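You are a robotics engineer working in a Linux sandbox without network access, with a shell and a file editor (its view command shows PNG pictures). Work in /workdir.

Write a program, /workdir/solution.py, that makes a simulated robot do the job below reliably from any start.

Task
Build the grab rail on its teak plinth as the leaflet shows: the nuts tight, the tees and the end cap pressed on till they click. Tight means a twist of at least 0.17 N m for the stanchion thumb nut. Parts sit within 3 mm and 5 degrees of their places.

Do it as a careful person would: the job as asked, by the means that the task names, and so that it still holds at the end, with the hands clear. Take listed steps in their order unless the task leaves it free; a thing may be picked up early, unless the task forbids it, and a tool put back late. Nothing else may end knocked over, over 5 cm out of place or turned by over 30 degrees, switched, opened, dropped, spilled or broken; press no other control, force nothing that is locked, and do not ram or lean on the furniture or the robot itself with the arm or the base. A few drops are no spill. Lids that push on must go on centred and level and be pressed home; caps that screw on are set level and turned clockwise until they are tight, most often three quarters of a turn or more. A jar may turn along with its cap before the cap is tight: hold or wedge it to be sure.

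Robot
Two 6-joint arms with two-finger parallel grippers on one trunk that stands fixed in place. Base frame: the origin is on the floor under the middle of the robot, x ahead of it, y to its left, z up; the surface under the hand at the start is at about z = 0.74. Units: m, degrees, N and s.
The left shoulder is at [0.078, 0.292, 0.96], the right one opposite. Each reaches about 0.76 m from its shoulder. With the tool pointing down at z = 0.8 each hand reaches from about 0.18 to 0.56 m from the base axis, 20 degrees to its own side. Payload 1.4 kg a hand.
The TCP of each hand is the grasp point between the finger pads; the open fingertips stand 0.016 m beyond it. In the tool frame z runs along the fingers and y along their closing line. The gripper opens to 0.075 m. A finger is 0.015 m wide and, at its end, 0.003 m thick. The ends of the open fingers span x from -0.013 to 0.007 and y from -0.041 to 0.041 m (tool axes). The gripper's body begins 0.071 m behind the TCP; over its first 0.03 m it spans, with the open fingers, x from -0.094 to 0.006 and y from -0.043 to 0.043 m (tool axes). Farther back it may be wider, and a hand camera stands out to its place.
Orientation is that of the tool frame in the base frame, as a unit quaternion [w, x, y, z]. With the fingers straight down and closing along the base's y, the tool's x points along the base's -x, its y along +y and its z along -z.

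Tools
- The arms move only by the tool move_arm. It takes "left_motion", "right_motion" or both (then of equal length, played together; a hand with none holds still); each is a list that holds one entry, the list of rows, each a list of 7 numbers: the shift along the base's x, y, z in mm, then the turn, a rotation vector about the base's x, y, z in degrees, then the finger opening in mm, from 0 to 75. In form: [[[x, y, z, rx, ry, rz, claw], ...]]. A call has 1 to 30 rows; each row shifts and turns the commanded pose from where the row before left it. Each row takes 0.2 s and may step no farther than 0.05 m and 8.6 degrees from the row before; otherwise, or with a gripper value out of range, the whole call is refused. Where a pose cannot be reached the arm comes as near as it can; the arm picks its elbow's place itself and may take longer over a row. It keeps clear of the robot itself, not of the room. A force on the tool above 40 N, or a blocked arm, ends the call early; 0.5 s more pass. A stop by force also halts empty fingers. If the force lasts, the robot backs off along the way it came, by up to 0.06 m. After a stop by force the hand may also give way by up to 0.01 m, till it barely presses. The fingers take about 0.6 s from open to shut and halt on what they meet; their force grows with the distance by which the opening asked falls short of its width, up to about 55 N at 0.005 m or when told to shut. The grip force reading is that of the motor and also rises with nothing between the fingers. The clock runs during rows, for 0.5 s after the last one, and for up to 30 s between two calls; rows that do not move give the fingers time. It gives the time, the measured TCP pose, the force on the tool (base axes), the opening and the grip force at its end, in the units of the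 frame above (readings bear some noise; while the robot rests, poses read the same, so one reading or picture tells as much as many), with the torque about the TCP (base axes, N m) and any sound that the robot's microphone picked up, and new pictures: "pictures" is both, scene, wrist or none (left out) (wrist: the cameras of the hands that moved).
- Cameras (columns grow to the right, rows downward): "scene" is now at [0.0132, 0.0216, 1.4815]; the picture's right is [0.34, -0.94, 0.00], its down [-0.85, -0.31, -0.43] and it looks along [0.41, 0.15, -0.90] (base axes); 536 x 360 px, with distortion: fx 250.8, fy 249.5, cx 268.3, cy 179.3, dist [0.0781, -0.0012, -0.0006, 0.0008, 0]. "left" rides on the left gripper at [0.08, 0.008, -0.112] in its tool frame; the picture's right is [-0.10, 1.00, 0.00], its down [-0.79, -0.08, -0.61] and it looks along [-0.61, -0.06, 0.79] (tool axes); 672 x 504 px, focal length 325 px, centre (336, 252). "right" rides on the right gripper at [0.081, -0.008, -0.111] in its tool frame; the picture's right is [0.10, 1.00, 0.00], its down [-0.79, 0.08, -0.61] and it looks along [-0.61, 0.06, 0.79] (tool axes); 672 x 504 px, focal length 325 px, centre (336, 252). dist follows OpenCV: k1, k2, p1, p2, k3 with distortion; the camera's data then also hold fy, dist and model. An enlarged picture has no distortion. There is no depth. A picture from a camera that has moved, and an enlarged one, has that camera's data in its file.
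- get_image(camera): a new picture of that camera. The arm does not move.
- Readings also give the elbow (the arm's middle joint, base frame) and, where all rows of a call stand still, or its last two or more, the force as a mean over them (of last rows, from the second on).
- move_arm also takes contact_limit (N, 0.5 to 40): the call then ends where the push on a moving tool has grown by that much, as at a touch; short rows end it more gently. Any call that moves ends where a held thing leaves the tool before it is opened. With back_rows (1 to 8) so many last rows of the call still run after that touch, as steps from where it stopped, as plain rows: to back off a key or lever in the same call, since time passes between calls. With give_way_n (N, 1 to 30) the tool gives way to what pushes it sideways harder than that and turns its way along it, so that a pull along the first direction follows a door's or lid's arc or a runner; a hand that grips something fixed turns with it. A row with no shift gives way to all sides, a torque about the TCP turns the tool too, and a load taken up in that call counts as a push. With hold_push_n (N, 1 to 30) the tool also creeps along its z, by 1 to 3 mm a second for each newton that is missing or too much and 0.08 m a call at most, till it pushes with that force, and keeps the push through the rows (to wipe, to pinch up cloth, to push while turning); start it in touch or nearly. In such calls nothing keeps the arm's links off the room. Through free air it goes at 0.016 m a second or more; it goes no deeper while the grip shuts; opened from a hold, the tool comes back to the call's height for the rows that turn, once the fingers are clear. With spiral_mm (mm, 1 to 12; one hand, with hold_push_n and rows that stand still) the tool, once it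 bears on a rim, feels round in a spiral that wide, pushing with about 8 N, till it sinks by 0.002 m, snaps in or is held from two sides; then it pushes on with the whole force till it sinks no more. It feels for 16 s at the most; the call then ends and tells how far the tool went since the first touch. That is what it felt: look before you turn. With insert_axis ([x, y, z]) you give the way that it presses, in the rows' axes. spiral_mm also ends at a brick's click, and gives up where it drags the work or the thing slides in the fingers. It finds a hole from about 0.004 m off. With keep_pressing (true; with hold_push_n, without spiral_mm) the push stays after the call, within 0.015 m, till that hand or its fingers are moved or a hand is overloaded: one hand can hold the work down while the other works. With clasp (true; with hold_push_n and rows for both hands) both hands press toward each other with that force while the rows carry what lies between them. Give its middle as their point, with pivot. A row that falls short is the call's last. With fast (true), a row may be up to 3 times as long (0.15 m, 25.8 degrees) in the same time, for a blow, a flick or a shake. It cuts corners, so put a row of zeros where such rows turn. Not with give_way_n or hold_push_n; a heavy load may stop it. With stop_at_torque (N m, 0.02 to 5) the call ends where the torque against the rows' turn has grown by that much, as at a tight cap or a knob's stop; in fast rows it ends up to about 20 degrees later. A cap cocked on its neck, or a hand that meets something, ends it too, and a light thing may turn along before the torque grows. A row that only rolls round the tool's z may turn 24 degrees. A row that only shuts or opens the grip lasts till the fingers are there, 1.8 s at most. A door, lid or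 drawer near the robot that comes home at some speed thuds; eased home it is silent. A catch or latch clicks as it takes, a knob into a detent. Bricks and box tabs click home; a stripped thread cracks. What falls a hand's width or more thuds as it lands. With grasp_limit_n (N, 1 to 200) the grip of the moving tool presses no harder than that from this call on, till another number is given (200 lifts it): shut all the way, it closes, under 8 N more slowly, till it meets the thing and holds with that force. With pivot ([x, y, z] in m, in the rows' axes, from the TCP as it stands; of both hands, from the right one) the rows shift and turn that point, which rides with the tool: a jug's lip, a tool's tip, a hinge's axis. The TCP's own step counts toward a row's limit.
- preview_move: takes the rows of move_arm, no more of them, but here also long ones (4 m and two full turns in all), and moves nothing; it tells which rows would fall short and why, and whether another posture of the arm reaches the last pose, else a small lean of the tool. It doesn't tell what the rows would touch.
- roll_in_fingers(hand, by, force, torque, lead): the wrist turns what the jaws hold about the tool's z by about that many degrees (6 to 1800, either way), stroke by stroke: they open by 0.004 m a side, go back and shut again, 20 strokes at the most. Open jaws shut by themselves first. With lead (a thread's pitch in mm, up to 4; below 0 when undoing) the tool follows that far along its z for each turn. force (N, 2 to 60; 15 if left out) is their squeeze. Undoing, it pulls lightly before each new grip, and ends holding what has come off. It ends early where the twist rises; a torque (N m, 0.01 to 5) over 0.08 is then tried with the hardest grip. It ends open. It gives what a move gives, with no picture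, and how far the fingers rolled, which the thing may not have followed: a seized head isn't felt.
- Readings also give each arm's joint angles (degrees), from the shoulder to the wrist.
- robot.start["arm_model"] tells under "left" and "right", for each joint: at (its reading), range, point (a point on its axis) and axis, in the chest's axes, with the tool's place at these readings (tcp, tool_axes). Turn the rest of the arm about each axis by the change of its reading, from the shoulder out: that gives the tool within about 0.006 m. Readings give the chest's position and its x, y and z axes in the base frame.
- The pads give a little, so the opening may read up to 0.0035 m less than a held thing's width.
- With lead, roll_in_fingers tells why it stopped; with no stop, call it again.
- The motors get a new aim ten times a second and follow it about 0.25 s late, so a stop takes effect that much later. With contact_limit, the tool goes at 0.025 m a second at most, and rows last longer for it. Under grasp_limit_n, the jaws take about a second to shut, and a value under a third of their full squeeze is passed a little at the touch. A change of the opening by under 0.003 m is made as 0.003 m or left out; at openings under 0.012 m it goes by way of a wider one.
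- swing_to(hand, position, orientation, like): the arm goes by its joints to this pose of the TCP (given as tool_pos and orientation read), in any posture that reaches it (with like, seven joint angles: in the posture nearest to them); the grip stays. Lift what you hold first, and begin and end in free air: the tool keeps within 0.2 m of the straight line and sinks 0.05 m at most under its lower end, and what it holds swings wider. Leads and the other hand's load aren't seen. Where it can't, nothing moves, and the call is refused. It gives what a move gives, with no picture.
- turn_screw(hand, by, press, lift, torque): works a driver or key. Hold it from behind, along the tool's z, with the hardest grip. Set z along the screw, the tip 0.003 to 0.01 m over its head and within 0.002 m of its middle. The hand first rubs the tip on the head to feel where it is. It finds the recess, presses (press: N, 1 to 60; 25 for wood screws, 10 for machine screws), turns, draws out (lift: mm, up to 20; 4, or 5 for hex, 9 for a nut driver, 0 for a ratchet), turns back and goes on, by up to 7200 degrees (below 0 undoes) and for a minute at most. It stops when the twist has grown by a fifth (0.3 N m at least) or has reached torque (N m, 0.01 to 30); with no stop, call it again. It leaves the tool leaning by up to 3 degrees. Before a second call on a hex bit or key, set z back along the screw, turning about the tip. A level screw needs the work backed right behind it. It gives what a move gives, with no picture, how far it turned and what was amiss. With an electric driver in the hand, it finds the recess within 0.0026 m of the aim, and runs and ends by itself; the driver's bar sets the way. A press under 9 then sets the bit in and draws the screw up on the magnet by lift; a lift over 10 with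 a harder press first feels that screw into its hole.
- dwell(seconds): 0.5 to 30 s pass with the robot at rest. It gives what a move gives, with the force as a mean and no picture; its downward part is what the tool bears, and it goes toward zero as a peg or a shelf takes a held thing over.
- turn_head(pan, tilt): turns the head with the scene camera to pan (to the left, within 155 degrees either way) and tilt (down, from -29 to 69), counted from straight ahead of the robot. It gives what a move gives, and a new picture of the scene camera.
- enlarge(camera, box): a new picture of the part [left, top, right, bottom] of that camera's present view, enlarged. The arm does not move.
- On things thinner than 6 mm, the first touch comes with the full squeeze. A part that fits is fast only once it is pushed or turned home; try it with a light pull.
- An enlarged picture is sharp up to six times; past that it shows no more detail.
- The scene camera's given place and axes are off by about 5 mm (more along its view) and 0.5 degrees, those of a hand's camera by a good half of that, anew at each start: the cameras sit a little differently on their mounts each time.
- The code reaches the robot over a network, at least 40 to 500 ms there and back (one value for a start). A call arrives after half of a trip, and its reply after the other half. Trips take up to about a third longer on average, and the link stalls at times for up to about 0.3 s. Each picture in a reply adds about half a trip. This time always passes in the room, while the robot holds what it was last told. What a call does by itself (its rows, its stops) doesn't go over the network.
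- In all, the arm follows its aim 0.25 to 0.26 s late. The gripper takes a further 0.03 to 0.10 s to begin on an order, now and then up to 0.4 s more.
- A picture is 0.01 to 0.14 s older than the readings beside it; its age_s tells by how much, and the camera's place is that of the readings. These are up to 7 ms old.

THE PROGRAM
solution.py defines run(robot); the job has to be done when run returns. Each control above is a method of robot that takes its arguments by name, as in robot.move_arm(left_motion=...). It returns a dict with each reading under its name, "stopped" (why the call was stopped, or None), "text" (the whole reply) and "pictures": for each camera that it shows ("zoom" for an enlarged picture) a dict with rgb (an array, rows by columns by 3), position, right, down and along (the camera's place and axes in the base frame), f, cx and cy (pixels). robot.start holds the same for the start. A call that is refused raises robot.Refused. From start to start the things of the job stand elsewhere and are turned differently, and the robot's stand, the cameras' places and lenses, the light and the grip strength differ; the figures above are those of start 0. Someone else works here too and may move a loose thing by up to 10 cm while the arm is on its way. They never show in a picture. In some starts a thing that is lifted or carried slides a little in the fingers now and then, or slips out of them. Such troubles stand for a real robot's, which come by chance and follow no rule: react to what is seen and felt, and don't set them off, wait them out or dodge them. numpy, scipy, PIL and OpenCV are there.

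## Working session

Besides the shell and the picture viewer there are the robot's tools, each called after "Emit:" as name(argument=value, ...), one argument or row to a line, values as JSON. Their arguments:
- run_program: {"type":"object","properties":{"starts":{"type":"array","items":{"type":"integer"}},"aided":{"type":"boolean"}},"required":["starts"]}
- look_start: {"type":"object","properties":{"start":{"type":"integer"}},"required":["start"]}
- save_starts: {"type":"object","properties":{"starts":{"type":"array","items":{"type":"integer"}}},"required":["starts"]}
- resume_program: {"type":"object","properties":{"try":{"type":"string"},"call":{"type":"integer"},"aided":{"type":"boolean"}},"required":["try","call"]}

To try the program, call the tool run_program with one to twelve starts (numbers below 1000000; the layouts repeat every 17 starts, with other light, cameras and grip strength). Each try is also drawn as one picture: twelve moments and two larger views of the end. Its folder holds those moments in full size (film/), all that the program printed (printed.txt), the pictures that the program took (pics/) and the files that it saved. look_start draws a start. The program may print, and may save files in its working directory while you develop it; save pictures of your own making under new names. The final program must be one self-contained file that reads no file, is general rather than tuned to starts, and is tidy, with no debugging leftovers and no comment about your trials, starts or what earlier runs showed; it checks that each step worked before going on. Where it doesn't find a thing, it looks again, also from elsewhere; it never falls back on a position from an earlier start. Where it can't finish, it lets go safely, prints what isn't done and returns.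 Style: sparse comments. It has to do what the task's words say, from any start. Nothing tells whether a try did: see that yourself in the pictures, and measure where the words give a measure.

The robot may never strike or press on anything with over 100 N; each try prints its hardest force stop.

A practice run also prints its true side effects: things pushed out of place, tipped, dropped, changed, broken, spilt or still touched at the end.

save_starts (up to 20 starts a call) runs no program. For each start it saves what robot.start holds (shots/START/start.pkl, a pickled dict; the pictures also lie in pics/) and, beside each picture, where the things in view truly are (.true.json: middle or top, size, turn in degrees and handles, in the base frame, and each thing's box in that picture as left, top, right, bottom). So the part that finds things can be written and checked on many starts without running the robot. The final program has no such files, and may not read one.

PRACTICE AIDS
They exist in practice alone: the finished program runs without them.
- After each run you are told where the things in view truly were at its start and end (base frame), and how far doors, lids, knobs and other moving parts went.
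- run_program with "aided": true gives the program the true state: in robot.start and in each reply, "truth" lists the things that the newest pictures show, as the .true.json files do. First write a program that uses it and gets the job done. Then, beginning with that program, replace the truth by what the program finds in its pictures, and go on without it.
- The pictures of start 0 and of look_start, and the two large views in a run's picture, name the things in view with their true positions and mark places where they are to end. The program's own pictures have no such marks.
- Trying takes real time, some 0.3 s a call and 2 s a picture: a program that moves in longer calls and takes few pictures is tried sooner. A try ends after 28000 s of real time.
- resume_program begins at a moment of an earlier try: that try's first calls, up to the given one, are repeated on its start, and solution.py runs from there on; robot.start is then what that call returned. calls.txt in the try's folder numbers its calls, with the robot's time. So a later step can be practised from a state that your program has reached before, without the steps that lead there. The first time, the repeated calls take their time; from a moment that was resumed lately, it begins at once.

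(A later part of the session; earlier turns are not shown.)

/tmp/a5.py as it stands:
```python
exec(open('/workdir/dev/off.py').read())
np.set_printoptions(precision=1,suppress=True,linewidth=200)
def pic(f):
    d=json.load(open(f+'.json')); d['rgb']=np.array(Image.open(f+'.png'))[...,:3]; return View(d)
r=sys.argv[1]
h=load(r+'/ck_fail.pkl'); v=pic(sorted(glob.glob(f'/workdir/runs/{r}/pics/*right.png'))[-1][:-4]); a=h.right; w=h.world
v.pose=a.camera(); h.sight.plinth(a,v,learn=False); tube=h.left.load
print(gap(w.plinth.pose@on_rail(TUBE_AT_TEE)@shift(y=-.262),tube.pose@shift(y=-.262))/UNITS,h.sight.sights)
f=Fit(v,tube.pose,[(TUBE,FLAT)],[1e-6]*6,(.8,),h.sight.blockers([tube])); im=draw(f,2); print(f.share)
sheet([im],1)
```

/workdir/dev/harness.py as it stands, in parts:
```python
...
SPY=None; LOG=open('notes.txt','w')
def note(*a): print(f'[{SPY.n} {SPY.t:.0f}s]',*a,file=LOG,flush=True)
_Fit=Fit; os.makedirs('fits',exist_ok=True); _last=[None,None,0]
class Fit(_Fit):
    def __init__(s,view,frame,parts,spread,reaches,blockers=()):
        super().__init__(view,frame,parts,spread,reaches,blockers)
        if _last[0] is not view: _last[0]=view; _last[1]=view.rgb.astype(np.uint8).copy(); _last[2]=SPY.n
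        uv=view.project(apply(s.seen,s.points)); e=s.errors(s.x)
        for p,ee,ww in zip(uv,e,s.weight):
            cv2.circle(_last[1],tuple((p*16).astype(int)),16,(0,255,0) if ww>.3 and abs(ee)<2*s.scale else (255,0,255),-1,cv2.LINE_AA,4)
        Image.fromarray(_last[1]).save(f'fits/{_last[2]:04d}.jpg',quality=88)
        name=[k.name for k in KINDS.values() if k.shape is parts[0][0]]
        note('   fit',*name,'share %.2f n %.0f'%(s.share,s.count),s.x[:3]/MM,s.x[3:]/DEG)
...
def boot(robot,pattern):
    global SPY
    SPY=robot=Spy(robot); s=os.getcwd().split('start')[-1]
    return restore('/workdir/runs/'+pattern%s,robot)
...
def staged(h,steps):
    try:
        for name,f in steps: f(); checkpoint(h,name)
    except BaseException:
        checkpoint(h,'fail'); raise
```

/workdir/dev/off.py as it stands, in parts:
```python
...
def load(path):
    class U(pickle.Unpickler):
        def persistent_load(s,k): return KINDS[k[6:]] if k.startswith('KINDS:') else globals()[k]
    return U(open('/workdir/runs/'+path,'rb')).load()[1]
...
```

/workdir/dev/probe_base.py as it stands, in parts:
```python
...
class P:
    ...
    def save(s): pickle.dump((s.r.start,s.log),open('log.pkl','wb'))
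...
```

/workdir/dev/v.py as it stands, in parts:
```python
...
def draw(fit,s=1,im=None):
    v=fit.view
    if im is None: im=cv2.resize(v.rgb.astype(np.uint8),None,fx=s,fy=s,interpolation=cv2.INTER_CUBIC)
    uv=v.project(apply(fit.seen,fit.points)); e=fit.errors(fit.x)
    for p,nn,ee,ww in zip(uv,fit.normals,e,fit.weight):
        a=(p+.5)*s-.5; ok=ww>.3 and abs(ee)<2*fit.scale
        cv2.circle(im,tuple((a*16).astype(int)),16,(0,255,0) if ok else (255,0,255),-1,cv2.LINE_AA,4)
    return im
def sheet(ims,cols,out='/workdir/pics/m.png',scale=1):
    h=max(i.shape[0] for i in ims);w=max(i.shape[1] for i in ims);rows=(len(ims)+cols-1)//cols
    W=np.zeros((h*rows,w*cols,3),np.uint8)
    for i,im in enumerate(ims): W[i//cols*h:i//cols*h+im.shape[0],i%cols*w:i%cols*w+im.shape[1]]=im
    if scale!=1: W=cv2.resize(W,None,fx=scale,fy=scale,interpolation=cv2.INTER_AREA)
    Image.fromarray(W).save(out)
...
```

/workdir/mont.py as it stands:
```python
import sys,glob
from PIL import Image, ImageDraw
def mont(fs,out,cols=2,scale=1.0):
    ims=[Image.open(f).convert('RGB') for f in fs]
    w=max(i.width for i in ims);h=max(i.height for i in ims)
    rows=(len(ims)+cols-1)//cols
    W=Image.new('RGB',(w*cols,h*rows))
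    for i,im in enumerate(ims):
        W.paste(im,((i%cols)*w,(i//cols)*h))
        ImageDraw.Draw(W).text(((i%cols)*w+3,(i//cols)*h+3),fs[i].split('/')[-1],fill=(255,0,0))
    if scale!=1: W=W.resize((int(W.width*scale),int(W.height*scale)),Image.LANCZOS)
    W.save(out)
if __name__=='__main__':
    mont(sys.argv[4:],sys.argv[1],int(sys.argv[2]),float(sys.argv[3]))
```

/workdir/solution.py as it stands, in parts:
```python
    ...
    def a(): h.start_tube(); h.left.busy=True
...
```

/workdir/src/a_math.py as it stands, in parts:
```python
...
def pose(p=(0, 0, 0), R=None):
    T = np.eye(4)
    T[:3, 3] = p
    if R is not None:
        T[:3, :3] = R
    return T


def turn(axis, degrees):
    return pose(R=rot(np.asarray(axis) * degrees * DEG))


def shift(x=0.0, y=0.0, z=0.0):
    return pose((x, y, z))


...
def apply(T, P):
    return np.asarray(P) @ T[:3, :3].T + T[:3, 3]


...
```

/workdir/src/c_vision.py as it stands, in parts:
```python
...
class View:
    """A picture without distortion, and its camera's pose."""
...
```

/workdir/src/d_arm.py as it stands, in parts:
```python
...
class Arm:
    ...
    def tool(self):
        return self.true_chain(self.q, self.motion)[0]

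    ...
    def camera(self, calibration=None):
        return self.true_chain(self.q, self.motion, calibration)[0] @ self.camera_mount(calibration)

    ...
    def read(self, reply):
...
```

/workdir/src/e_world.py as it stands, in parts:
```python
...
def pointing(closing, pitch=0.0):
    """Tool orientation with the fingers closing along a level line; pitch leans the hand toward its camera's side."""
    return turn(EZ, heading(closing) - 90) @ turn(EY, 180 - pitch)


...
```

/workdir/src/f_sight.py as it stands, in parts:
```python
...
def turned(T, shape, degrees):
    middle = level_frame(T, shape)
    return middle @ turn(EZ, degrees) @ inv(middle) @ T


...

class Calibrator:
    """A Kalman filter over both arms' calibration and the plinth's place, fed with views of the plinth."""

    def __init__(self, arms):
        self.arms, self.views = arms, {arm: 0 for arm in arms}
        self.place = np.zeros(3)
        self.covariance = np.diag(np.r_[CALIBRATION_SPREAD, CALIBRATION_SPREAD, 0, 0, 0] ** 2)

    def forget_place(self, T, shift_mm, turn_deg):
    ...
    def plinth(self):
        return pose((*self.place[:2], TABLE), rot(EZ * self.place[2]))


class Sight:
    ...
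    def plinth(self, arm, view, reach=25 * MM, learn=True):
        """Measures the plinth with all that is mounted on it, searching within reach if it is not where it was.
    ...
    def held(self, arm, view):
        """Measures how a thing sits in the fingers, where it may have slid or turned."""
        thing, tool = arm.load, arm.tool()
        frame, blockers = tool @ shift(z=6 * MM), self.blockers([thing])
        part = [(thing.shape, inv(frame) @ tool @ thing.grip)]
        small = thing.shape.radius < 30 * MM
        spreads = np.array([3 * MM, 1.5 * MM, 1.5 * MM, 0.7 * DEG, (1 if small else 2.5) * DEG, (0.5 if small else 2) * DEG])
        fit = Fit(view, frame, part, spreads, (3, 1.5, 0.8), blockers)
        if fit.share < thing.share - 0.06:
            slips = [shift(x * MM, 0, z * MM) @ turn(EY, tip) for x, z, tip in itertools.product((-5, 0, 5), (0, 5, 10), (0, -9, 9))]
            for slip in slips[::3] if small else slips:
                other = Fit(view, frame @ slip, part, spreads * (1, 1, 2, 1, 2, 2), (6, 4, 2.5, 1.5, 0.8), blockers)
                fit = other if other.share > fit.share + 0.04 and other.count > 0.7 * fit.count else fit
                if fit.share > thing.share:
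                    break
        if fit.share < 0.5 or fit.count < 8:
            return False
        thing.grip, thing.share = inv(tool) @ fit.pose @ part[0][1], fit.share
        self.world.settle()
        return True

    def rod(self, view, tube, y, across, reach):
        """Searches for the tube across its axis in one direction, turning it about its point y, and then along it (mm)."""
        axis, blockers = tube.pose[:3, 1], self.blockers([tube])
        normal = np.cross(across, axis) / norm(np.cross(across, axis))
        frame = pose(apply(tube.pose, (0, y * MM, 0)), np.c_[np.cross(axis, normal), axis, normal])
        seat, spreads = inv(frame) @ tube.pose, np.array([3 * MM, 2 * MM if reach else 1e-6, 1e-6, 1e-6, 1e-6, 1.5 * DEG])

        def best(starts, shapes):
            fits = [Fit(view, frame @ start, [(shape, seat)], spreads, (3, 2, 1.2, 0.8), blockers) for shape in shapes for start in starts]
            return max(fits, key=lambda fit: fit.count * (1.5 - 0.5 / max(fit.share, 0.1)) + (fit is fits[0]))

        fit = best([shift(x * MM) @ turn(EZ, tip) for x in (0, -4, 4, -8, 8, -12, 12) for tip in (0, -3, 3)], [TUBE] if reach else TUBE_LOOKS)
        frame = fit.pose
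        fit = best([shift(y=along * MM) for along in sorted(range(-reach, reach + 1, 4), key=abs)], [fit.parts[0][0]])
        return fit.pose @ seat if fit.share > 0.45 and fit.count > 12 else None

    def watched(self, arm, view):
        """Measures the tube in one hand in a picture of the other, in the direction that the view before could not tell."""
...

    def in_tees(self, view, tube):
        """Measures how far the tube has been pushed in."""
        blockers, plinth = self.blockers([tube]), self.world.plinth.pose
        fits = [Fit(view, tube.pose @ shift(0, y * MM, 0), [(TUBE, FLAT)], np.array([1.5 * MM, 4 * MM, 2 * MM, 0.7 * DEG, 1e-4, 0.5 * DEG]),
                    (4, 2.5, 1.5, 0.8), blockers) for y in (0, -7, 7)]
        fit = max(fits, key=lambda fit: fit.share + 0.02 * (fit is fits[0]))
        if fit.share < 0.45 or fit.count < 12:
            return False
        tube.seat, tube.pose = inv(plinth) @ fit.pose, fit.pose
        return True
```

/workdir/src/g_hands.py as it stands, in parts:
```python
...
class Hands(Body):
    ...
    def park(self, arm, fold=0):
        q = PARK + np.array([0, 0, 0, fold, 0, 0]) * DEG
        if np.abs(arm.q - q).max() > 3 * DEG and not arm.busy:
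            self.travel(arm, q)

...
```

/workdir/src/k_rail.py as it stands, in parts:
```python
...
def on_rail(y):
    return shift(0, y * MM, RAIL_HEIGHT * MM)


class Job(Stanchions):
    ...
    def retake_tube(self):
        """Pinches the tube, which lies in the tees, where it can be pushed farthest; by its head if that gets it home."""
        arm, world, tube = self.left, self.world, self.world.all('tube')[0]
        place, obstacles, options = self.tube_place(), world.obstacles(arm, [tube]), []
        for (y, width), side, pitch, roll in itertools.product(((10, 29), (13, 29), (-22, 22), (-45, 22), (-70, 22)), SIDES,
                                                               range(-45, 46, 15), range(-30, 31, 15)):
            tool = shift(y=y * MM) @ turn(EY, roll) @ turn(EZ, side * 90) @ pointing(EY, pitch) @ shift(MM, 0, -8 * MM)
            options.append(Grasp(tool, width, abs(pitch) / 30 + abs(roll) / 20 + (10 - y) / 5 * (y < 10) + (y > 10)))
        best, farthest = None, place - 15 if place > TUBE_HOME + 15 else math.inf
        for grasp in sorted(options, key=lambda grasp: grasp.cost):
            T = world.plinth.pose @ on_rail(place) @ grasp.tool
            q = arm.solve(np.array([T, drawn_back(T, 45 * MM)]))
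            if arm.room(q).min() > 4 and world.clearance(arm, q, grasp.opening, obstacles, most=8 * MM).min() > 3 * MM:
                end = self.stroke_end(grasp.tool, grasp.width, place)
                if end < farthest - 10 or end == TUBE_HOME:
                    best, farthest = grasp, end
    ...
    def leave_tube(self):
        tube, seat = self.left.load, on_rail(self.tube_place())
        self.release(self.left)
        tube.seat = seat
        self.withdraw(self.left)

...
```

View /workdir/pics/m.png

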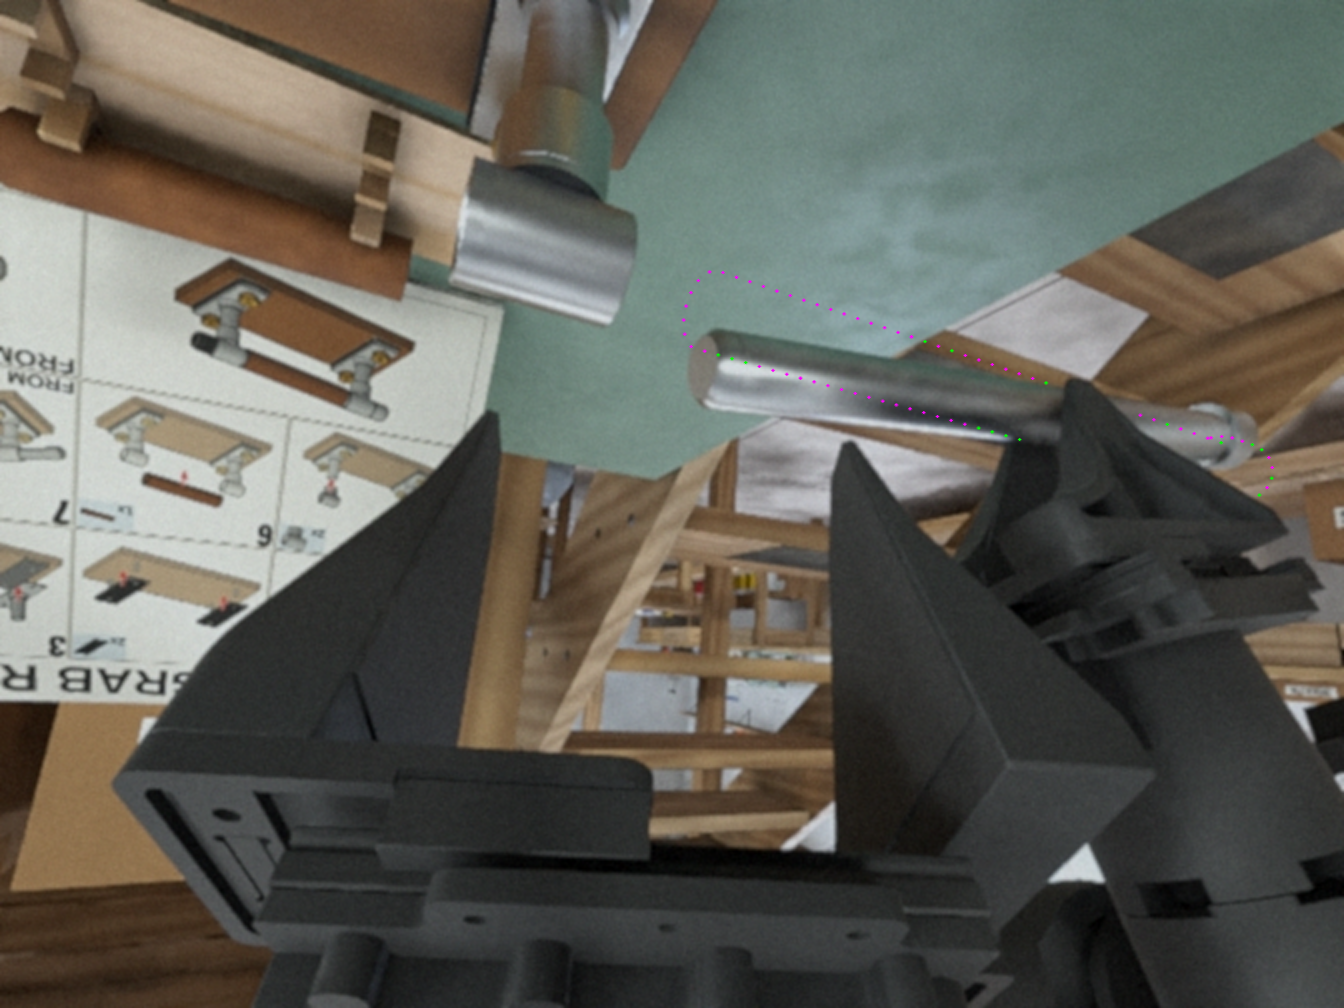

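```bash
cd /workdir; python3 - <<'E'
p='src/f_sight.py'; s=open(p).read()
s=s.replace("""        fit = best([shift(x * MM) @ turn(EZ, tip) for x in (0, -4, 4, -8, 8, -12, 12) for tip in (0, -3, 3)], [TUBE] if reach else TUBE_LOOKS)
        frame = fit.pose
""","""        for shifts, tips in (((0, -4, 4), (0, -2, 2)), (range(-8, 9, 4), range(-12, 13, 2) if reach else range(-4, 5, 2))):
            fit = best([shift(x * MM, 0.1) @ turn(EZ, tip) @ shift(y=-0.1) for x in shifts for tip in tips], [TUBE] if reach else TUBE_LOOKS)
            if fit.share > 0.62:
                break
        frame = fit.pose
""")
s=s.replace("""        thing, tool = arm.load, arm.tool()
        frame, blockers = tool @ shift(z=6 * MM), self.blockers([thing])
""","""        thing, tool = arm.load, arm.tool()
        if thing.name == 'tube':
            return True
        frame, blockers = tool @ shift(z=6 * MM), self.blockers([thing])
""")
s=s.replace('''where it may have slid or turned."""''','''where it may have slid or turned. The tube only shows that from the side."""''')
open(p,'w').write(s)
E
cat >> /tmp/a5.py <<'E'
print(h.sight.watched(h.left,v),gap(w.plinth.pose@on_rail(TUBE_AT_TEE)@shift(y=-.262),tube.pose@shift(y=-.262))/UNITS)
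E
python3 /tmp/a5.py 040_start1
```

```text
[  0.1  24.9   3.   -0.3 -20.3  -0.2] [array([0., 0., 1.]), array([ 0.8,  0. , -0.5])]
0.1891526398190026
True [  0.1  27.6  20.5  -7.  -20.3   1. ]
```

Emit:
resume_program(
  try="036_start1",
  call=629,
  aided=true,
)

```text
start 1: the program crashed; ended at 1467 s after 57 calls; force stops 0; side effects: wj grip is still touched; picture: runs/041_start1/film.png
truly, at the start (base frame, m): teak plinth middle [0.355, 0.025, 0.763], turned -90.0 degrees; stanchion pad middle [0.345, 0.222, 0.744], turned -91.0 degrees; rail stanchion middle [0.341, 0.292, 0.773], turned -84.0 degrees; stanchion pad middle [0.324, -0.204, 0.744], turned -103.0 degrees; rail stanchion middle [0.338, -0.282, 0.773], turned -93.0 degrees; leather grip middle [0.532, 0.015, 0.769], turned 176.0 degrees; grab rail tube middle [0.475, 0.027, 0.764], turned 176.0 degrees; tee fitting middle [0.57, 0.338, 0.755], turned 41.0 degrees; tee fitting middle [0.445, -0.162, 0.755], turned -105.0 degrees; stanchion thumb nut middle [0.445, 0.344, 0.747], turned -58.0 degrees; stanchion thumb nut middle [0.653, 0.214, 0.747], turned -174.0 degrees; stanchion thumb nut middle [0.565, -0.311, 0.747], turned 158.0 degrees; stanchion thumb nut middle [0.548, -0.124, 0.747], turned -65.0 degrees; rail end cap middle [0.442, -0.264, 0.753], turned 65.0 degrees; tube rest middle [0.504, 0.017, 0.755], turned -94.0 degrees; teal vinyl pleat middle [0.29, -0.418, 0.756], turned 0.0 degrees
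truly, at the end (base frame, m): teak plinth middle [0.355, 0.025, 0.763], turned -90.0 degrees; stanchion pad middle [0.354, 0.125, 0.767], turned -90.0 degrees; rail stanchion middle [0.354, 0.125, 0.804], turned -90.0 degrees; stanchion pad middle [0.354, -0.074, 0.767], turned -90.0 degrees; rail stanchion middle [0.354, -0.074, 0.804], turned -90.0 degrees; leather grip middle [0.355, 0.025, 0.853], turned 3.0 degrees; grab rail tube middle [0.354, 0.227, 0.844], turned -13.0 degrees; tee fitting middle [0.355, 0.125, 0.842], turned 89.0 degrees; stanchion thumb nut middle [0.305, 0.125, 0.782], turned 137.0 degrees; stanchion thumb nut middle [0.305, -0.075, 0.782], turned -77.0 degrees; tube rest middle [0.503, 0.016, 0.755], turned -94.0 degrees; grab rail leaflet middle [0.693, -0.063, 0.873], turned -90.0 degrees
Traceback (most recent call last):
  File "solution.py", line 10, in run
    staged(h,[('started',a),('grip',h.hold_grip),('tube',h.push_tube),('cap',h.set_cap),('end',z)])
    ~~~~~~^^^^^^^^^^^^^^^^^^^^^^^^^^^^^^^^^^^^^^^^^^^^^^^^^^^^^^^^^^^^^^^^^^^^^^^^^^^^^^^^^^^^^^^^^
  File "/workdir/dev/harness.py", line 102, in staged
    for name,f in steps: f(); checkpoint(h,name)
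                         ~^^
  File "/workdir/src/k_rail.py", line 152, in push_tube
    end = self.retake_tube()
  File "/workdir/src/k_rail.py", line 113, in retake_tube
    raise Missing('the tube is not where it was')
<run_path>.Missing: the tube is not where it was
```

```bash
cd /workdir; grep -v "fit tube" runs/041_start1/notes.txt | cut -c1-190
```

```text
[635 1360s]    run 1 [0.5 0.1 2. ] [ 11.  35. -16.  -7.  22.  21.]
[637 1363s] pick tube [-1.5 -0.9 -1.2] [ 4.9 -3.4  0. ] [ 37.4  65.6  51.   61.3  90.1 -58.1]
[643 1375s]    fit plinth share 0.63 n 269 [ 4.1  0.  -1.2] [ 0.9 -0.2 -0.5]
[643 1375s]    TRUTH left tube rel [-0.5  1.4 -4.2] plinth [-10.6   2.5   3.1] yaw -90
[644 1379s]    run 1 [ 0.9 -0.2  1.1] [10. 19. -7. 10. 20. -7.]
[646 1380s]    fit plinth share 0.65 n 290 [ 6.1 -0.9 -1.6] [0.7 0.  0.1]
[646 1380s]    TRUTH left tube rel [-0.3  0.6 -2.5] plinth [-10.6   2.5   3.1] yaw -90
[648 1386s]    fit plinth share 0.39 n 158 [-1.3  1.7  0.2] [ 0.1  0.2 -0.6]
[648 1386s]    fit plinth share 0.73 n 301 [-1.7 -1.5  0.6] [ 0.1  0.2 -0.5]
[648 1386s]    fit share 0.56 n 20 [-1.3 -0.  -0. ] [-0. -0.  1.]
[648 1386s]    fit share 0.66 n 23 [-0.8 -0.  -0. ] [-0.   0.   1.2]
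[648 1386s]    fit share 0.39 n 14 [ 2.3 -0.   0. ] [ 0.  -0.  -1.2]
[648 1386s]    fit share 0.75 n 27 [-0.2  0.  -0. ] [ 0.   0.  -0.4]
[648 1386s]    fit share 0.69 n 24 [ 3. -0.  0.] [-0.   0.   1.1]
[648 1386s]    fit share 0.69 n 25 [-1.1 -0.  -0. ] [ 0.  -0.  -0.3]
[648 1386s]    fit share 0.37 n 13 [ 1.7 -0.   0. ] [-0.  -0.   0.5]
[648 1386s]    fit share 0.53 n 19 [-0.7  0.  -0. ] [-0.  -0.   0.1]
[648 1386s]    fit share 0.39 n 14 [-0.9  0.  -0. ] [ 0.  -0.  -0.7]
[648 1386s]    fit share 0.66 n 23 [-2.5  0.  -0. ] [-0.  -0.   0.3]
[648 1386s]    fit share 0.66 n 23 [ 0.6 -0.  -0. ] [-0.  -0.   1.4]
[648 1386s]    fit share 0.31 n 11 [ 1. -0.  0.] [ 0.  -0.  -0.8]
[648 1386s]    fit share 0.71 n 25 [1.2 0.  0. ] [-0.  -0.   0.4]
[648 1386s]    fit share 0.50 n 18 [ 2.2 -0.   0. ] [ 0. -0.  0.]
[648 1386s]    fit share 0.78 n 28 [-2.2  0.  -0. ] [ 0.  -0.  -0.8]
[648 1386s]    fit share 0.31 n 11 [0.3 0.  0. ] [-0.  -0.   0.4]
[648 1386s]    fit share 0.46 n 17 [-1.5  0.  -0. ] [ 0.  -0.  -0.7]
[648 1386s]    fit share 0.31 n 11 [-2.5 -0.  -0. ] [ 0.   0.  -0.6]
[648 1386s]    fit share 0.72 n 26 [-0.2  0.   0. ] [ 0.  -0.  -0.1]
[648 1386s]    TRUTH left tube rel [-3.9  0.2  0.8] plinth [-10.6   2.5   3.1] yaw -90
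[649 1389s]    run 1 [0.2 0.6 1.2] [ 12.  19. -15. -27.   0.  18.]
[650 1389s]    fit plinth share 0.38 n 155 [-1.4  1.7  0.6] [ 0.   0.2 -0.6]
[650 1389s]    fit plinth share 0.73 n 301 [-1.7 -2.7  0.9] [ 0.1  0.2 -0.5]
[650 1389s]    fit share 0.62 n 21 [ 0.1  0.  -0. ] [-0.  -0.   0.3]
[650 1389s]    fit share 0.68 n 23 [1. 0. 0.] [-0.   0.   0.2]
[650 1389s]    fit share 0.68 n 23 [-3.  0. -0.] [ 0.   0.  -0.9]
[650 1389s]    fit share 0.68 n 23 [ 1.5 -0.   0. ] [ 0.  0. -1.]
[650 1389s]    fit share 0.17 n 6 [0. 0. 0.] [-0.  -0.   0.7]
[650 1389s]    fit share 0.70 n 23 [ 0.4 -0.  -0. ] [ 0.  -0.  -0.7]
[650 1389s]    fit share 0.74 n 25 [-3.5 -0.  -0. ] [-0.   0.   0.3]
[650 1389s]    fit share 0.52 n 17 [0.4 0.  0. ] [-0.   0.   0.3]
[650 1389s]    fit share 0.26 n 9 [ 0.7 -0.   0. ] [ 0.  -0.  -0.2]
[650 1389s]    fit share 0.76 n 26 [-1.1  0.  -0. ] [ 0.   0.  -0.2]
[650 1389s]    fit share 0.79 n 26 [2.3 0.  0. ] [-0.  -0.   0.7]
[650 1389s]    fit share 0.47 n 16 [-2.6 -0.  -0. ] [-0.   0.   0.1]
[650 1389s]    fit share 0.74 n 25 [ 2.6 -0.   0. ] [ 0.   0.  -0.1]
[650 1389s]    fit share 0.41 n 14 [-1.4  0.  -0. ] [-0.  -0.   0.6]
[650 1389s]    fit share 0.66 n 23 [-0.7  0.  -0. ] [ 0.  -0.  -1.2]
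[650 1389s]    fit share 0.43 n 14 [-1.7 -0.  -0. ] [ 0.   0.  -0.1]
[650 1389s]    fit share 0.73 n 24 [-1.6 -0.  -0. ] [-0.  -0.   0.8]
[650 1389s]    fit share 0.30 n 10 [-1.3 -0.  -0. ] [-0.   0.   0.1]
[650 1389s]    fit share 0.76 n 25 [0.1 0.  0. ] [-0.   0.   0.3]
[650 1389s]    TRUTH left tube rel [-2.8  1.9  1.1] plinth [-10.6   2.5   3.1] yaw -91
[650 1389s] line_up 0 [-1.3  6.6  2.3 -0.8  6.6  1.9] [0.6 0.  0.8]
[651 1393s]    run 2 [-0.9 -0.2 -0.5] [-18.  17.  35.  28. -18.  -3.]
[652 1393s]    fit plinth share 0.36 n 151 [-1.5  1.7  0.8] [-0.1  0.2 -0.5]
[652 1393s]    fit plinth share 0.73 n 303 [-1.8 -2.5  0.8] [ 0.1  0.3 -0.4]
[652 1393s]    fit share 0.66 n 23 [-0.3  0.  -0. ] [ 0.  -0.  -0.4]
[652 1393s]    fit share 0.65 n 22 [3. 0. 0.] [-0.   0.   0.8]
[652 1393s]    fit share 0.73 n 24 [-1.2  0.  -0. ] [ 0.  0. -0.]
[652 1393s]    fit share 0.66 n 23 [ 3.5 -0.   0. ] [ 0.  -0.  -0.4]
[652 1393s]    fit share 0.33 n 11 [-0.7 -0.  -0. ] [-0.  -0.   1.3]
[652 1393s]    fit share 0.64 n 21 [ 0.4 -0.  -0. ] [ 0.  -0.  -1.3]
[652 1393s]    fit share 0.62 n 21 [-1.6 -0.  -0. ] [-0. -0.  1.]
[652 1393s]    fit share 0.65 n 22 [-0.8  0.  -0. ] [-0.   0.   0.8]
[652 1393s]    fit share 0.64 n 21 [-4.9  0.  -0. ] [-0.  0.  0.]
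[652 1393s]    fit share 0.78 n 26 [1.1 0.  0. ] [ 0. -0.  0.]
[652 1393s]    fit share 0.48 n 16 [ 1.9 -0.   0. ] [ 0.  -0.  -0.4]
[652 1393s]    fit share 0.79 n 27 [-2.3  0.  -0. ] [ 0.   0.  -0.7]
[652 1393s]    fit share 0.31 n 11 [-0.8  0.  -0. ] [-0.  -0.   1.2]
[652 1393s]    fit share 0.37 n 13 [0.6 0.  0. ] [-0.  -0.   1.3]
[652 1393s]    fit share 0.79 n 26 [ 1.4 -0.   0. ] [ 0.  -0.  -0.5]
[652 1393s]    fit share 0.69 n 23 [-2.7 -0.  -0. ] [ 0. -0.  0.]
[652 1393s]    fit share 0.67 n 22 [0.6 0.  0. ] [-0.  -0.   1.4]
[652 1393s]    fit share 0.18 n 6 [0.3 0.  0. ] [-0.  -0.   0.1]
[652 1393s]    fit share 0.76 n 26 [-0.  0.  0.] [ 0.  -0.  -0.5]
[652 1393s]    TRUTH left tube rel [-3.5  0.1  0.9] plinth [-10.6   2.5   3.1] yaw -90
[652 1393s] line_up 1 [ 0.2  5.8 -2.1 -0.2  5.8 -1.6] [-0.7  0.1 -0.6]
[653 1397s]    run 3 [-0.6 -0.  -0.8] [ -3.   0.  23.  28.  -1. -16.]
[654 1397s]    fit plinth share 0.38 n 157 [-1.6  1.7  0.4] [ 0.   0.2 -0.5]
[654 1397s]    fit plinth share 0.73 n 306 [-1.8 -2.6  1. ] [-0.   0.2 -0.4]
[654 1397s]    fit share 0.76 n 25 [-0.6  0.  -0. ] [ 0.  -0.  -0.9]
[654 1397s]    fit share 0.73 n 24 [2.2 0.  0. ] [-0.   0.   0.3]
[654 1397s]    fit share 0.70 n 23 [-1.9  0.  -0. ] [ 0.   0.  -0.6]
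[654 1397s]    fit share 0.76 n 25 [ 2.8 -0.   0. ] [ 0.  0. -1.]
[654 1397s]    fit share 0.36 n 13 [-1.8  0.  -0. ] [-0.  -0.   0.6]
[654 1397s]    fit share 0.62 n 21 [ 1.8 -0.   0. ] [ 0.  -0.  -0.5]
[654 1397s]    fit share 0.68 n 23 [-2.3 -0.  -0. ] [-0.   0.   0.5]
[654 1397s]    fit share 0.73 n 24 [-1.6 -0.  -0. ] [-0.   0.   0.3]
[654 1397s]    fit share 0.36 n 12 [1.3 0.  0. ] [ 0.  -0.  -1.2]
[654 1397s]    fit share 0.82 n 27 [ 0.2 -0.   0. ] [ 0.  -0.  -0.3]
[654 1397s]    fit share 0.63 n 22 [2. 0. 0.] [ 0.  -0.  -0.1]
[654 1397s]    fit share 0.68 n 23 [-3.1  0.  -0. ] [ 0.   0.  -0.9]
[654 1397s]    fit share 0.73 n 24 [ 3.7 -0.   0. ] [ 0.   0.  -0.1]
[654 1397s]    fit share 0.33 n 11 [-0.3 -0.  -0. ] [-0.  -0.   0.7]
[654 1397s]    fit share 0.67 n 23 [ 0.5 -0.   0. ] [ 0.  -0.  -0.8]
[654 1397s]    fit share 0.76 n 25 [-3.5  0.  -0. ] [ 0.  0. -0.]
[654 1397s]    fit share 0.61 n 20 [-0.4 -0.  -0. ] [-0.  -0.   0.7]
[654 1397s]    fit share 0.29 n 10 [-0.5  0.  -0. ] [ 0.   0.  -0.2]
[654 1397s]    fit share 0.73 n 24 [-0. -0. -0.] [ 0.  -0.   0.1]
[654 1397s]    TRUTH left tube rel [-3.5  0.3  0. ] plinth [-10.6   2.5   3.1] yaw -91
[654 1397s] line_up 2 [-0.3  6.  -0.7 -0.2  6.  -0.8] [0.2 0.  0.1]
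[655 1400s] shove 374 376.1 [-0.2  2.1  0.8  0.6  0.   0.1] [-2.3  2.1 -2.7] [0.5 1.9 1.8]
[656 1402s] shove 370 370.1 [ 0.2  0.1 -0.3  0.1  0.   0.1] [-2.4  1.9 -3.1] [0.4 0.4 2.1]
[657 1404s] shove 362 362.1 [ 0.1  0.1  0.2 -0.1 -0.   0.2] [-3.5  1.3 -3.2] [0.8 0.9 1.9]
[658 1405s] shove 354 352.9 [ 0.4 -1.1  0.6  0.1  0.   0.1] [-3.6  2.5 -2.8] [0.3 1.  1.2]
[658 1405s] CHECKPOINT started 658
[660 1420s]    fit grip share 0.89 n 90 [ 0.3 -1.7 -1.2] [-0.1 -0.   0.2]
[660 1420s]    fit grip share 0.32 n 33 [ 0.1 -1.7  0.4] [-0.   0.  -0.2]
[662 1422s]    fit grip share 0.79 n 78 [ 0.  -2.1 -0.3] [-0.  0. -0.]
[662 1422s]    fit grip share 0.80 n 81 [-0.   0.4 -0.1] [0.  0.  1.8]
[663 1426s]    run 1 [ 0.8 -0.2  1.2] [-11. -37. -97.  68. -60.   7.]
[664 1426s]    fit grip share 0.81 n 99 [-0.7 -4.4  0.5] [-0.2  0.  -0.1]
[664 1426s]    fit grip share 0.80 n 98 [-0.7 -4.3  0.4] [-0.2  0.   1.7]
[665 1429s] pick grip [-0.2  2.4 -1.2] [-7.7 -5.2 -0.1] [ 36.1  73.1  36.6  50.6  81.4 -52.1]
[666 1432s]    run 2 [1.9 1.8 0.2] [ -10.  -83. -167.   54.  -27.    1.]
[666 1432s] pick again [1.9 1.8 0.2] [-6.8 -4.7  1.4]
[669 1435s]    fit grip share 0.92 n 107 [-0.8  0.8 -0.4] [ 0.   0.2 -0.5]
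[671 1438s]    fit plinth share 0.79 n 148 [ 2.6 -1.3  0. ] [-0.1  0.1 -0.2]
[671 1438s]    fit grip share 0.85 n 99 [-0.2  0.2 -0.3] [ 0.  -0.2 -0.1]
[671 1438s]    fit grip share 0.82 n 96 [1.5 0.3 1.2] [ 0.   0.3 -0.2]
[671 1438s]    fit grip share 0.84 n 94 [-0.9  0.2 -0.1] [-0.   7.7 -0.1]
[671 1438s]    fit grip share 0.83 n 98 [0.5 0.3 1.7] [ 0.  -8.5 -0.2]
[671 1438s]    fit grip share 0.81 n 96 [ 0.7  0.3 -3.3] [ 0.1  0.5 -0.2]
[671 1438s]    fit grip share 0.83 n 98 [ 0.2  0.2 -3.4] [ 0.1  9.5 -0.2]
[671 1438s]    fit grip share 0.78 n 94 [-0.6  0.3 -2.6] [ 0.1 -8.2 -0.2]
[671 1438s]    fit grip share 0.77 n 94 [-1.6  0.3 -7.2] [ 0.1  0.9 -0.2]
[671 1438s]    fit grip share 0.53 n 58 [ 1.1 -0.7 -0.3] [-0.   1.7 -1. ]
[671 1438s]    fit grip share 0.60 n 71 [ 0.3 -0.2 -3.9] [-0.  -5.4  0.2]
[671 1438s]    fit grip share 0.86 n 99 [ 0.1  0.2 -0.5] [ 0.  -0.3 -0.1]
[671 1438s]    fit grip share 0.86 n 100 [ 0.4  0.2 -0.7] [ 0.   8.7 -0.1]
[671 1438s]    fit grip share 0.84 n 98 [-0.3  0.2 -0.3] [ 0.  -9.1 -0.1]
[671 1438s]    fit grip share 0.85 n 98 [-1.5  0.2 -4.6] [ 0.   0.1 -0.2]
[671 1438s]    fit grip share 0.85 n 98 [-1.7  0.2 -4.7] [ 0.   8.9 -0.1]
[671 1438s]    fit grip share 0.84 n 97 [-1.1  0.2 -4.7] [ 0.  -8.9 -0.1]
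[671 1438s]    fit grip share 0.80 n 92 [-2.8  0.3 -8.6] [ 0.1  0.6 -0.2]
[671 1438s]    fit grip share 0.52 n 57 [-1.1 -0.8 -1.1] [-0.   0.8 -1. ]
[671 1438s]    fit grip share 0.66 n 78 [-1.   1.1 -5.8] [ 0.  -5.9 -0.9]
[671 1438s]    fit grip share 0.88 n 101 [-1.7  0.1 -2. ] [-0.  -0.8 -0.1]
[671 1438s]    fit grip share 0.88 n 101 [-1.7  0.1 -1.9] [ 0.   8.1 -0.1]
[671 1438s]    fit grip share 0.87 n 100 [-1.8  0.1 -2.1] [-0.  -9.7 -0.1]
[671 1438s]    fit grip share 0.87 n 99 [-3.3  0.1 -6.2] [ 0.  -0.5 -0.1]
[671 1438s]    fit grip share 0.86 n 100 [-3.8  0.1 -5.9] [ 0.   8.4 -0.1]
[671 1438s]    fit grip share 0.78 n 89 [-0.8  0.2 -5.4] [ 0.  -8.3 -0.2]
[671 1438s]    fit grip share 0.77 n 89 [-2.9  0.2 -9.4] [-0.   1.1 -0.2]
[671 1438s]    fit grip share 0.51 n 54 [-3.  -0.9 -1.8] [-0.  -0.4 -1. ]
[671 1438s]    fit grip share 0.55 n 61 [-1.5 -0.6 -4.1] [-0.  -3.6  0.5]
[671 1438s]    TRUTH right grip rel [ 1.8  0.7 -3.2] plinth [-9.3  1.3  2.5] yaw 98
[672 1442s]    run 1 [-1.6 -1.  -4. ] [-16. -68.  31.  66. -24. -30.]
[673 1442s]    fit plinth share 0.71 n 127 [ 0.9 -1.1 -0.3] [-0.1  0.  -0.1]
[673 1442s]    fit grip share 0.87 n 101 [-0.1 -0.  -0.1] [ 0. -0.  0.]
[673 1442s]    TRUTH right grip rel [ 1.3  0.5 -3.4] plinth [-9.4  1.2  2.2] yaw 97
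[673 1442s] line_up 0 [-0.3  0.4 32.9 -1.1  0.4 35. ] [ 0.8 -0.3  0.3]
[675 1445s]    fit plinth share 0.69 n 86 [ 0.9 -1.6  0.4] [ 0.1  0.3 -0.1]
[675 1445s]    fit grip share 0.82 n 95 [-0.3  0.  -0.1] [0.  0.1 0. ]
[675 1445s]    TRUTH right grip rel [ 1.3  1.2 -3.1] plinth [-8.9  0.8  2.6] yaw 98
[676 1449s]    run 2 [-0.2  0.3  0.2] [-6.  2. -0. -2. -0. 20.]
[677 1449s]    fit plinth share 0.79 n 91 [ 0.2 -0.6  0.5] [0.1 0.1 0.1]
[677 1449s]    fit grip share 0.84 n 97 [-0.1  0.  -0. ] [ 0. -0. -0.]
[677 1449s]    TRUTH right grip rel [ 1.5  2.1 -3.8] plinth [-9.4  1.3  2.7] yaw 97
[677 1449s] grip [1.3 1.2 0.4 1.5 1.2 0.7] [0.5 0.8 0.8]
[678 1452s]    run 3 [-0.3 -0.5  0. ] [ -3.  -4.  15.  36. -11.   2.]
[679 1452s]    fit plinth share 0.76 n 84 [ 0.2 -1.   0.5] [0.1 0.1 0. ]
[679 1452s]    fit grip share 0.84 n 97 [-0.1 -0.  -0.1] [0. 0. 0.]
[679 1452s]    TRUTH right grip rel [ 0.6  1.9 -3.6] plinth [-9.3  0.9  2.7] yaw 97
[679 1452s] grip [0.7 1.  0.1 0.5 1.  1.2] [-0.2  0.5  0.7]
[679 1452s] CHECKPOINT grip 679
[680 1454s] shove 343 342.1 [-1.5 -1.3 -0.1 -0.1  0.  -0.1] [-2.9  1.9 -0.7] [ 1.3 -0.9  2.2]
[681 1456s] shove 331 331.3 [-1.7  0.2 -0.  -0.1 -0.   0.1] [-4.1  3.2 -2.7] [-0.3 -1.9  0.2]
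[682 1458s] shove 322 324.0 [-1.8  1.7  0.4  0.2 -0.   0. ] [-4.5  3.6 -0.8] [ 1.  -1.1  0.4]
[684 1460s] retake [ 2.1 11.   7.7] [-0.3 -0.  -1. ] [-0.  1. -0.] 188.03553679960874
[686 1466s]    fit plinth share 0.56 n 82 [ 1.6  0.8 -2.5] [-0.2 -0.3  0.6]
[686 1466s]    fit plinth share 0.57 n 88 [ 0.9 -0.7 -0.4] [-0.1 -0.   0. ]
[686 1466s] CHECKPOINT fail 686
```

```bash
cd /workdir; python3 - <<'E'
p='dev/harness.py'; s=open(p).read()
s=s.replace("def note(*a): print(f'[{SPY.n} {SPY.t:.0f}s]',*a,file=LOG,flush=True)","ALL=open('all.txt','w')\ndef note(*a):\n    for f in (ALL,) if a[0].startswith('   ') else (ALL,LOG): print(f'[{SPY.n} {SPY.t:.0f}s]',*a,file=f,flush=True)")
s=s.replace("        Image.fromarray(_last[1]).save(f'fits/{_last[2]:04d}.jpg',quality=88)\n","        Image.fromarray(_last[1]).save(f'fits/{_last[2]:04d}.jpg',quality=88)\n")
open(p,'w').write(s)
E
grep "^.686" runs/041_start1/notes.txt; python3 mont.py pics/m.png 2 1 runs/041_start1/fits/0664.jpg runs/041_start1/fits/0679.jpg runs/041_start1/fits/0686.jpg $(ls runs/041_start1/pics/*left.png | tail -1); ls runs/041_start1/film
```

```text
[686 1466s]    fit plinth share 0.56 n 82 [ 1.6  0.8 -2.5] [-0.2 -0.3  0.6]
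[686 1466s]    fit plinth share 0.57 n 88 [ 0.9 -0.7 -0.4] [-0.1 -0.   0. ]
[686 1466s]    fit tube share 0.37 n 26 [-0.   1.2 -0.3] [0.2 0.  0.4]
[686 1466s]    fit tube share 0.35 n 23 [ 0.1  1.9 -0.2] [0.1 0.  0.3]
[686 1466s]    fit tube share 0.31 n 22 [ 0.1 -1.6  0.2] [0.1 0.  0.3]
[686 1466s] CHECKPOINT fail 686
00_1344s.png
01_1344s.png
02_1344s.png
03_1420s.png
04_1420s.png
05_1420s.png
06_1420s.png
07_1420s.png
08_1420s.png
09_1467s.png
10_1467s.png
11_1467s.png
```

View /workdir/pics/m.png

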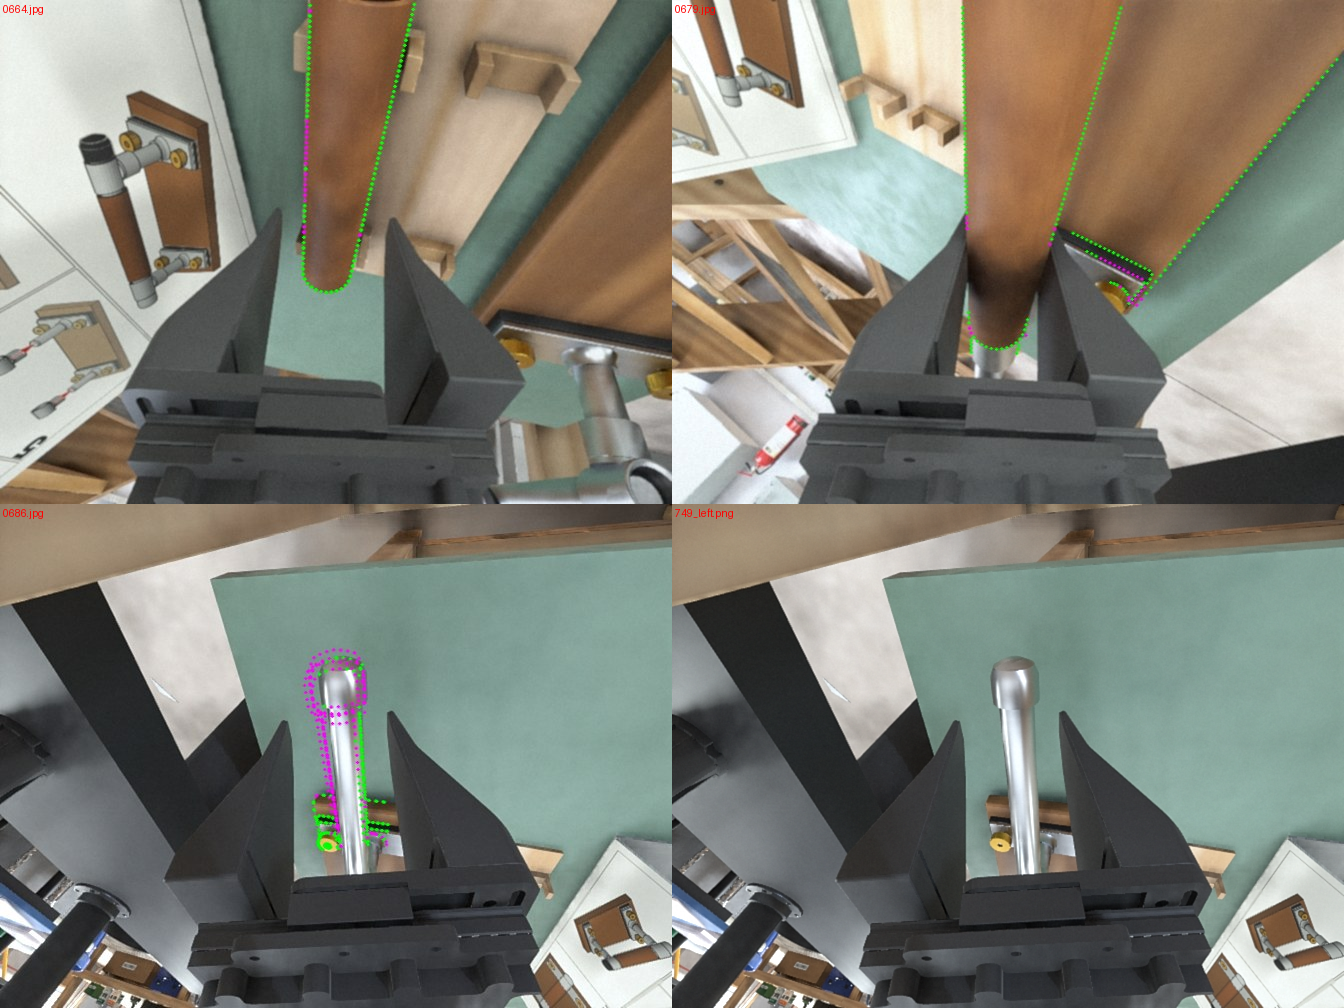

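```bash
cd /workdir; python3 - <<'E'
p='src/f_sight.py'; s=open(p).read()
a=s.index("    def in_tees(")
s=s[:a]+'''    def in_tees(self, view, tube):
        """Measures the tube where it has been left; its head hangs down while only the left tee holds it."""
        blockers, frame = self.blockers([tube]), self.world.plinth.pose @ shift(0, 100 * MM, RAIL_HEIGHT * MM)
        seat, spreads = inv(frame) @ tube.pose, np.array([MM, 1.5 * MM, MM, DEG, 1e-6, 0.7 * DEG])
        fit = fullest([Fit(view, frame @ turn(EX, -sag) @ turn(EZ, yaw), [(shape, seat)], spreads, (4, 2.5, 1.5, 0.8), blockers)
                       for shape in TUBE_LOOKS[:2] for sag in (0, 2, 4, 6) for yaw in (0, -1.5, 1.5)])
        if fit.share < 0.42 or fit.count < 12:
            return False
        tube.pose = fit.pose @ seat
        tube.seat = inv(self.world.plinth.pose) @ tube.pose
        return True
'''
s=s.replace("""            fits = [Fit(view, frame @ start, [(shape, seat)], spreads, (3, 2, 1.2, 0.8), blockers) for shape in shapes for start in starts]
            return max(fits, key=lambda fit: fit.count * (1.5 - 0.5 / max(fit.share, 0.1)) + (fit is fits[0]))
""","""            return fullest([Fit(view, frame @ start, [(shape, seat)], spreads, (3, 2, 1.2, 0.8), blockers) for shape in shapes for start in starts])
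""")
s=s.replace('''class Calibrator:''','''def fullest(fits):
    """The fit with the most edge points found and the fewest missed; the first where they are about equal."""
    return max(fits, key=lambda fit: fit.count * (1.5 - 0.5 / max(fit.share, 0.1)) + (fit is fits[0]))


class Calibrator:''')
open(p,'w').write(s)
E
cat > /tmp/a6.py <<'E'
exec(open('/workdir/dev/off.py').read())
np.set_printoptions(precision=1,suppress=True,linewidth=200)
def pic(f):
    d=json.load(open(f+'.json')); d['rgb']=np.array(Image.open(f+'.png'))[...,:3]; return View(d)
r=sys.argv[1]
h=load(r+'/ck_fail.pkl'); v=pic(sorted(glob.glob(f'/workdir/runs/{r}/pics/*left.png'))[-1][:-4]); a=h.left; w=h.world
v.pose=a.camera(); h.sight.plinth(a,v); tube=w.all('tube')[0]; s0=tube.seat
_f=fullest; L=[]
def fullest(f): L.append(_f(f)); print([round(x.share,2) for x in f]); return L[-1]
print(h.sight.in_tees(v,tube),gap(s0,tube.seat)/UNITS,L[-1].share, apply(tube.seat,TUBE.middle)/MM)
sheet([draw(L[-1],3)[400:1200,750:1350]],1)
E
python3 /tmp/a6.py 041_start1
```

```text
[0.34, 0.21, 0.26, 0.37, 0.31, 0.43, 0.39, 0.14, 0.4, 0.25, 0.16, 0.43, 0.56, 0.27, 0.39, 0.6, 0.07, 0.63, 0.3, 0.18, 0.43, 0.24, 0.16, 0.37]
True [-3.7 -1.2 -6.7 -1.7  0.   1.1] 0.6293097636459962 [ -1.4 203.4 109.1]
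```

View /workdir/pics/m.png

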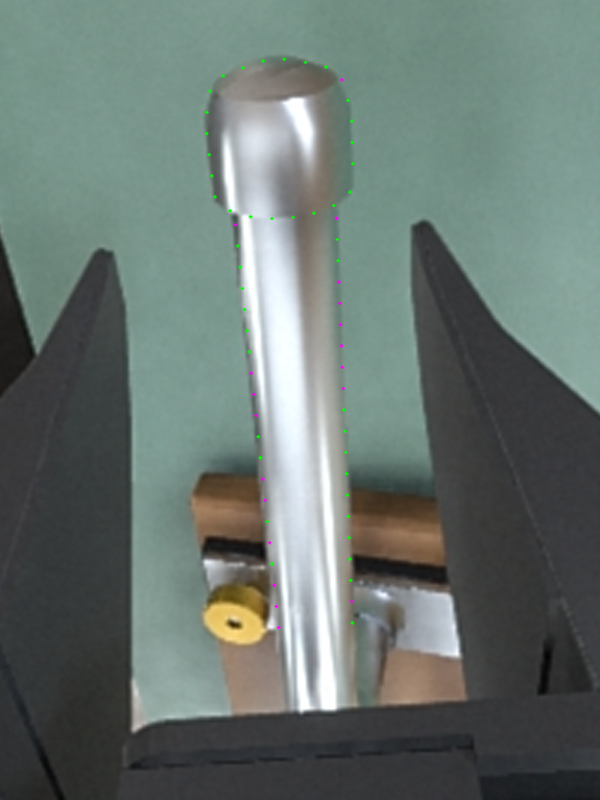

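```bash
cd /workdir; python3 - <<'E'
p='src/k_rail.py'; s=open(p).read()
s=s.replace("""        for (y, width), side, pitch, roll in itertools.product(((10, 29), (13, 29), (-22, 22), (-45, 22), (-70, 22)), SIDES,
                                                               range(-45, 46, 15), range(-30, 31, 15)):
            tool = shift(y=y * MM) @ turn(EY, roll) @ turn(EZ, side * 90) @ pointing(EY, pitch) @ shift(MM, 0, -8 * MM)
""","""        for (y, width), side, pitch, roll in itertools.product(((9, 29), (12, 29), (-22, 22), (-45, 22), (-70, 22)), SIDES,
                                                               range(-45, 46, 15), range(-30, 31, 15)):
            tool = shift(y=y * MM) @ turn(EY, roll) @ turn(EZ, side * 90) @ pointing(EY, pitch) @ shift(MM, 0, (-3 if y < 10 else -8) * MM)
""").replace("(10 - y) / 5 * (y < 10) + (y > 10)","(9 - y) / 5 * (y < 9) + (y > 9)")
open(p,'w').write(s)
E
cat > solution.py <<'E'
import glob,traceback
for _f in sorted(glob.glob('/workdir/src/*.py'))+['/workdir/dev/harness.py']: exec(compile(open(_f).read(),_f,'exec'))
def run(robot):
    h=boot(robot,'041_start%s/ck_grip.pkl')
    def z():
        h.leave_tube(); h.left.busy=False
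        for a in h.arms: h.park(a)
        h.robot.turn_head(pan=0,tilt=58)
    staged(h,[('tube',h.push_tube),('cap',h.set_cap),('end',z)])
E
```

```text
(no output)
```

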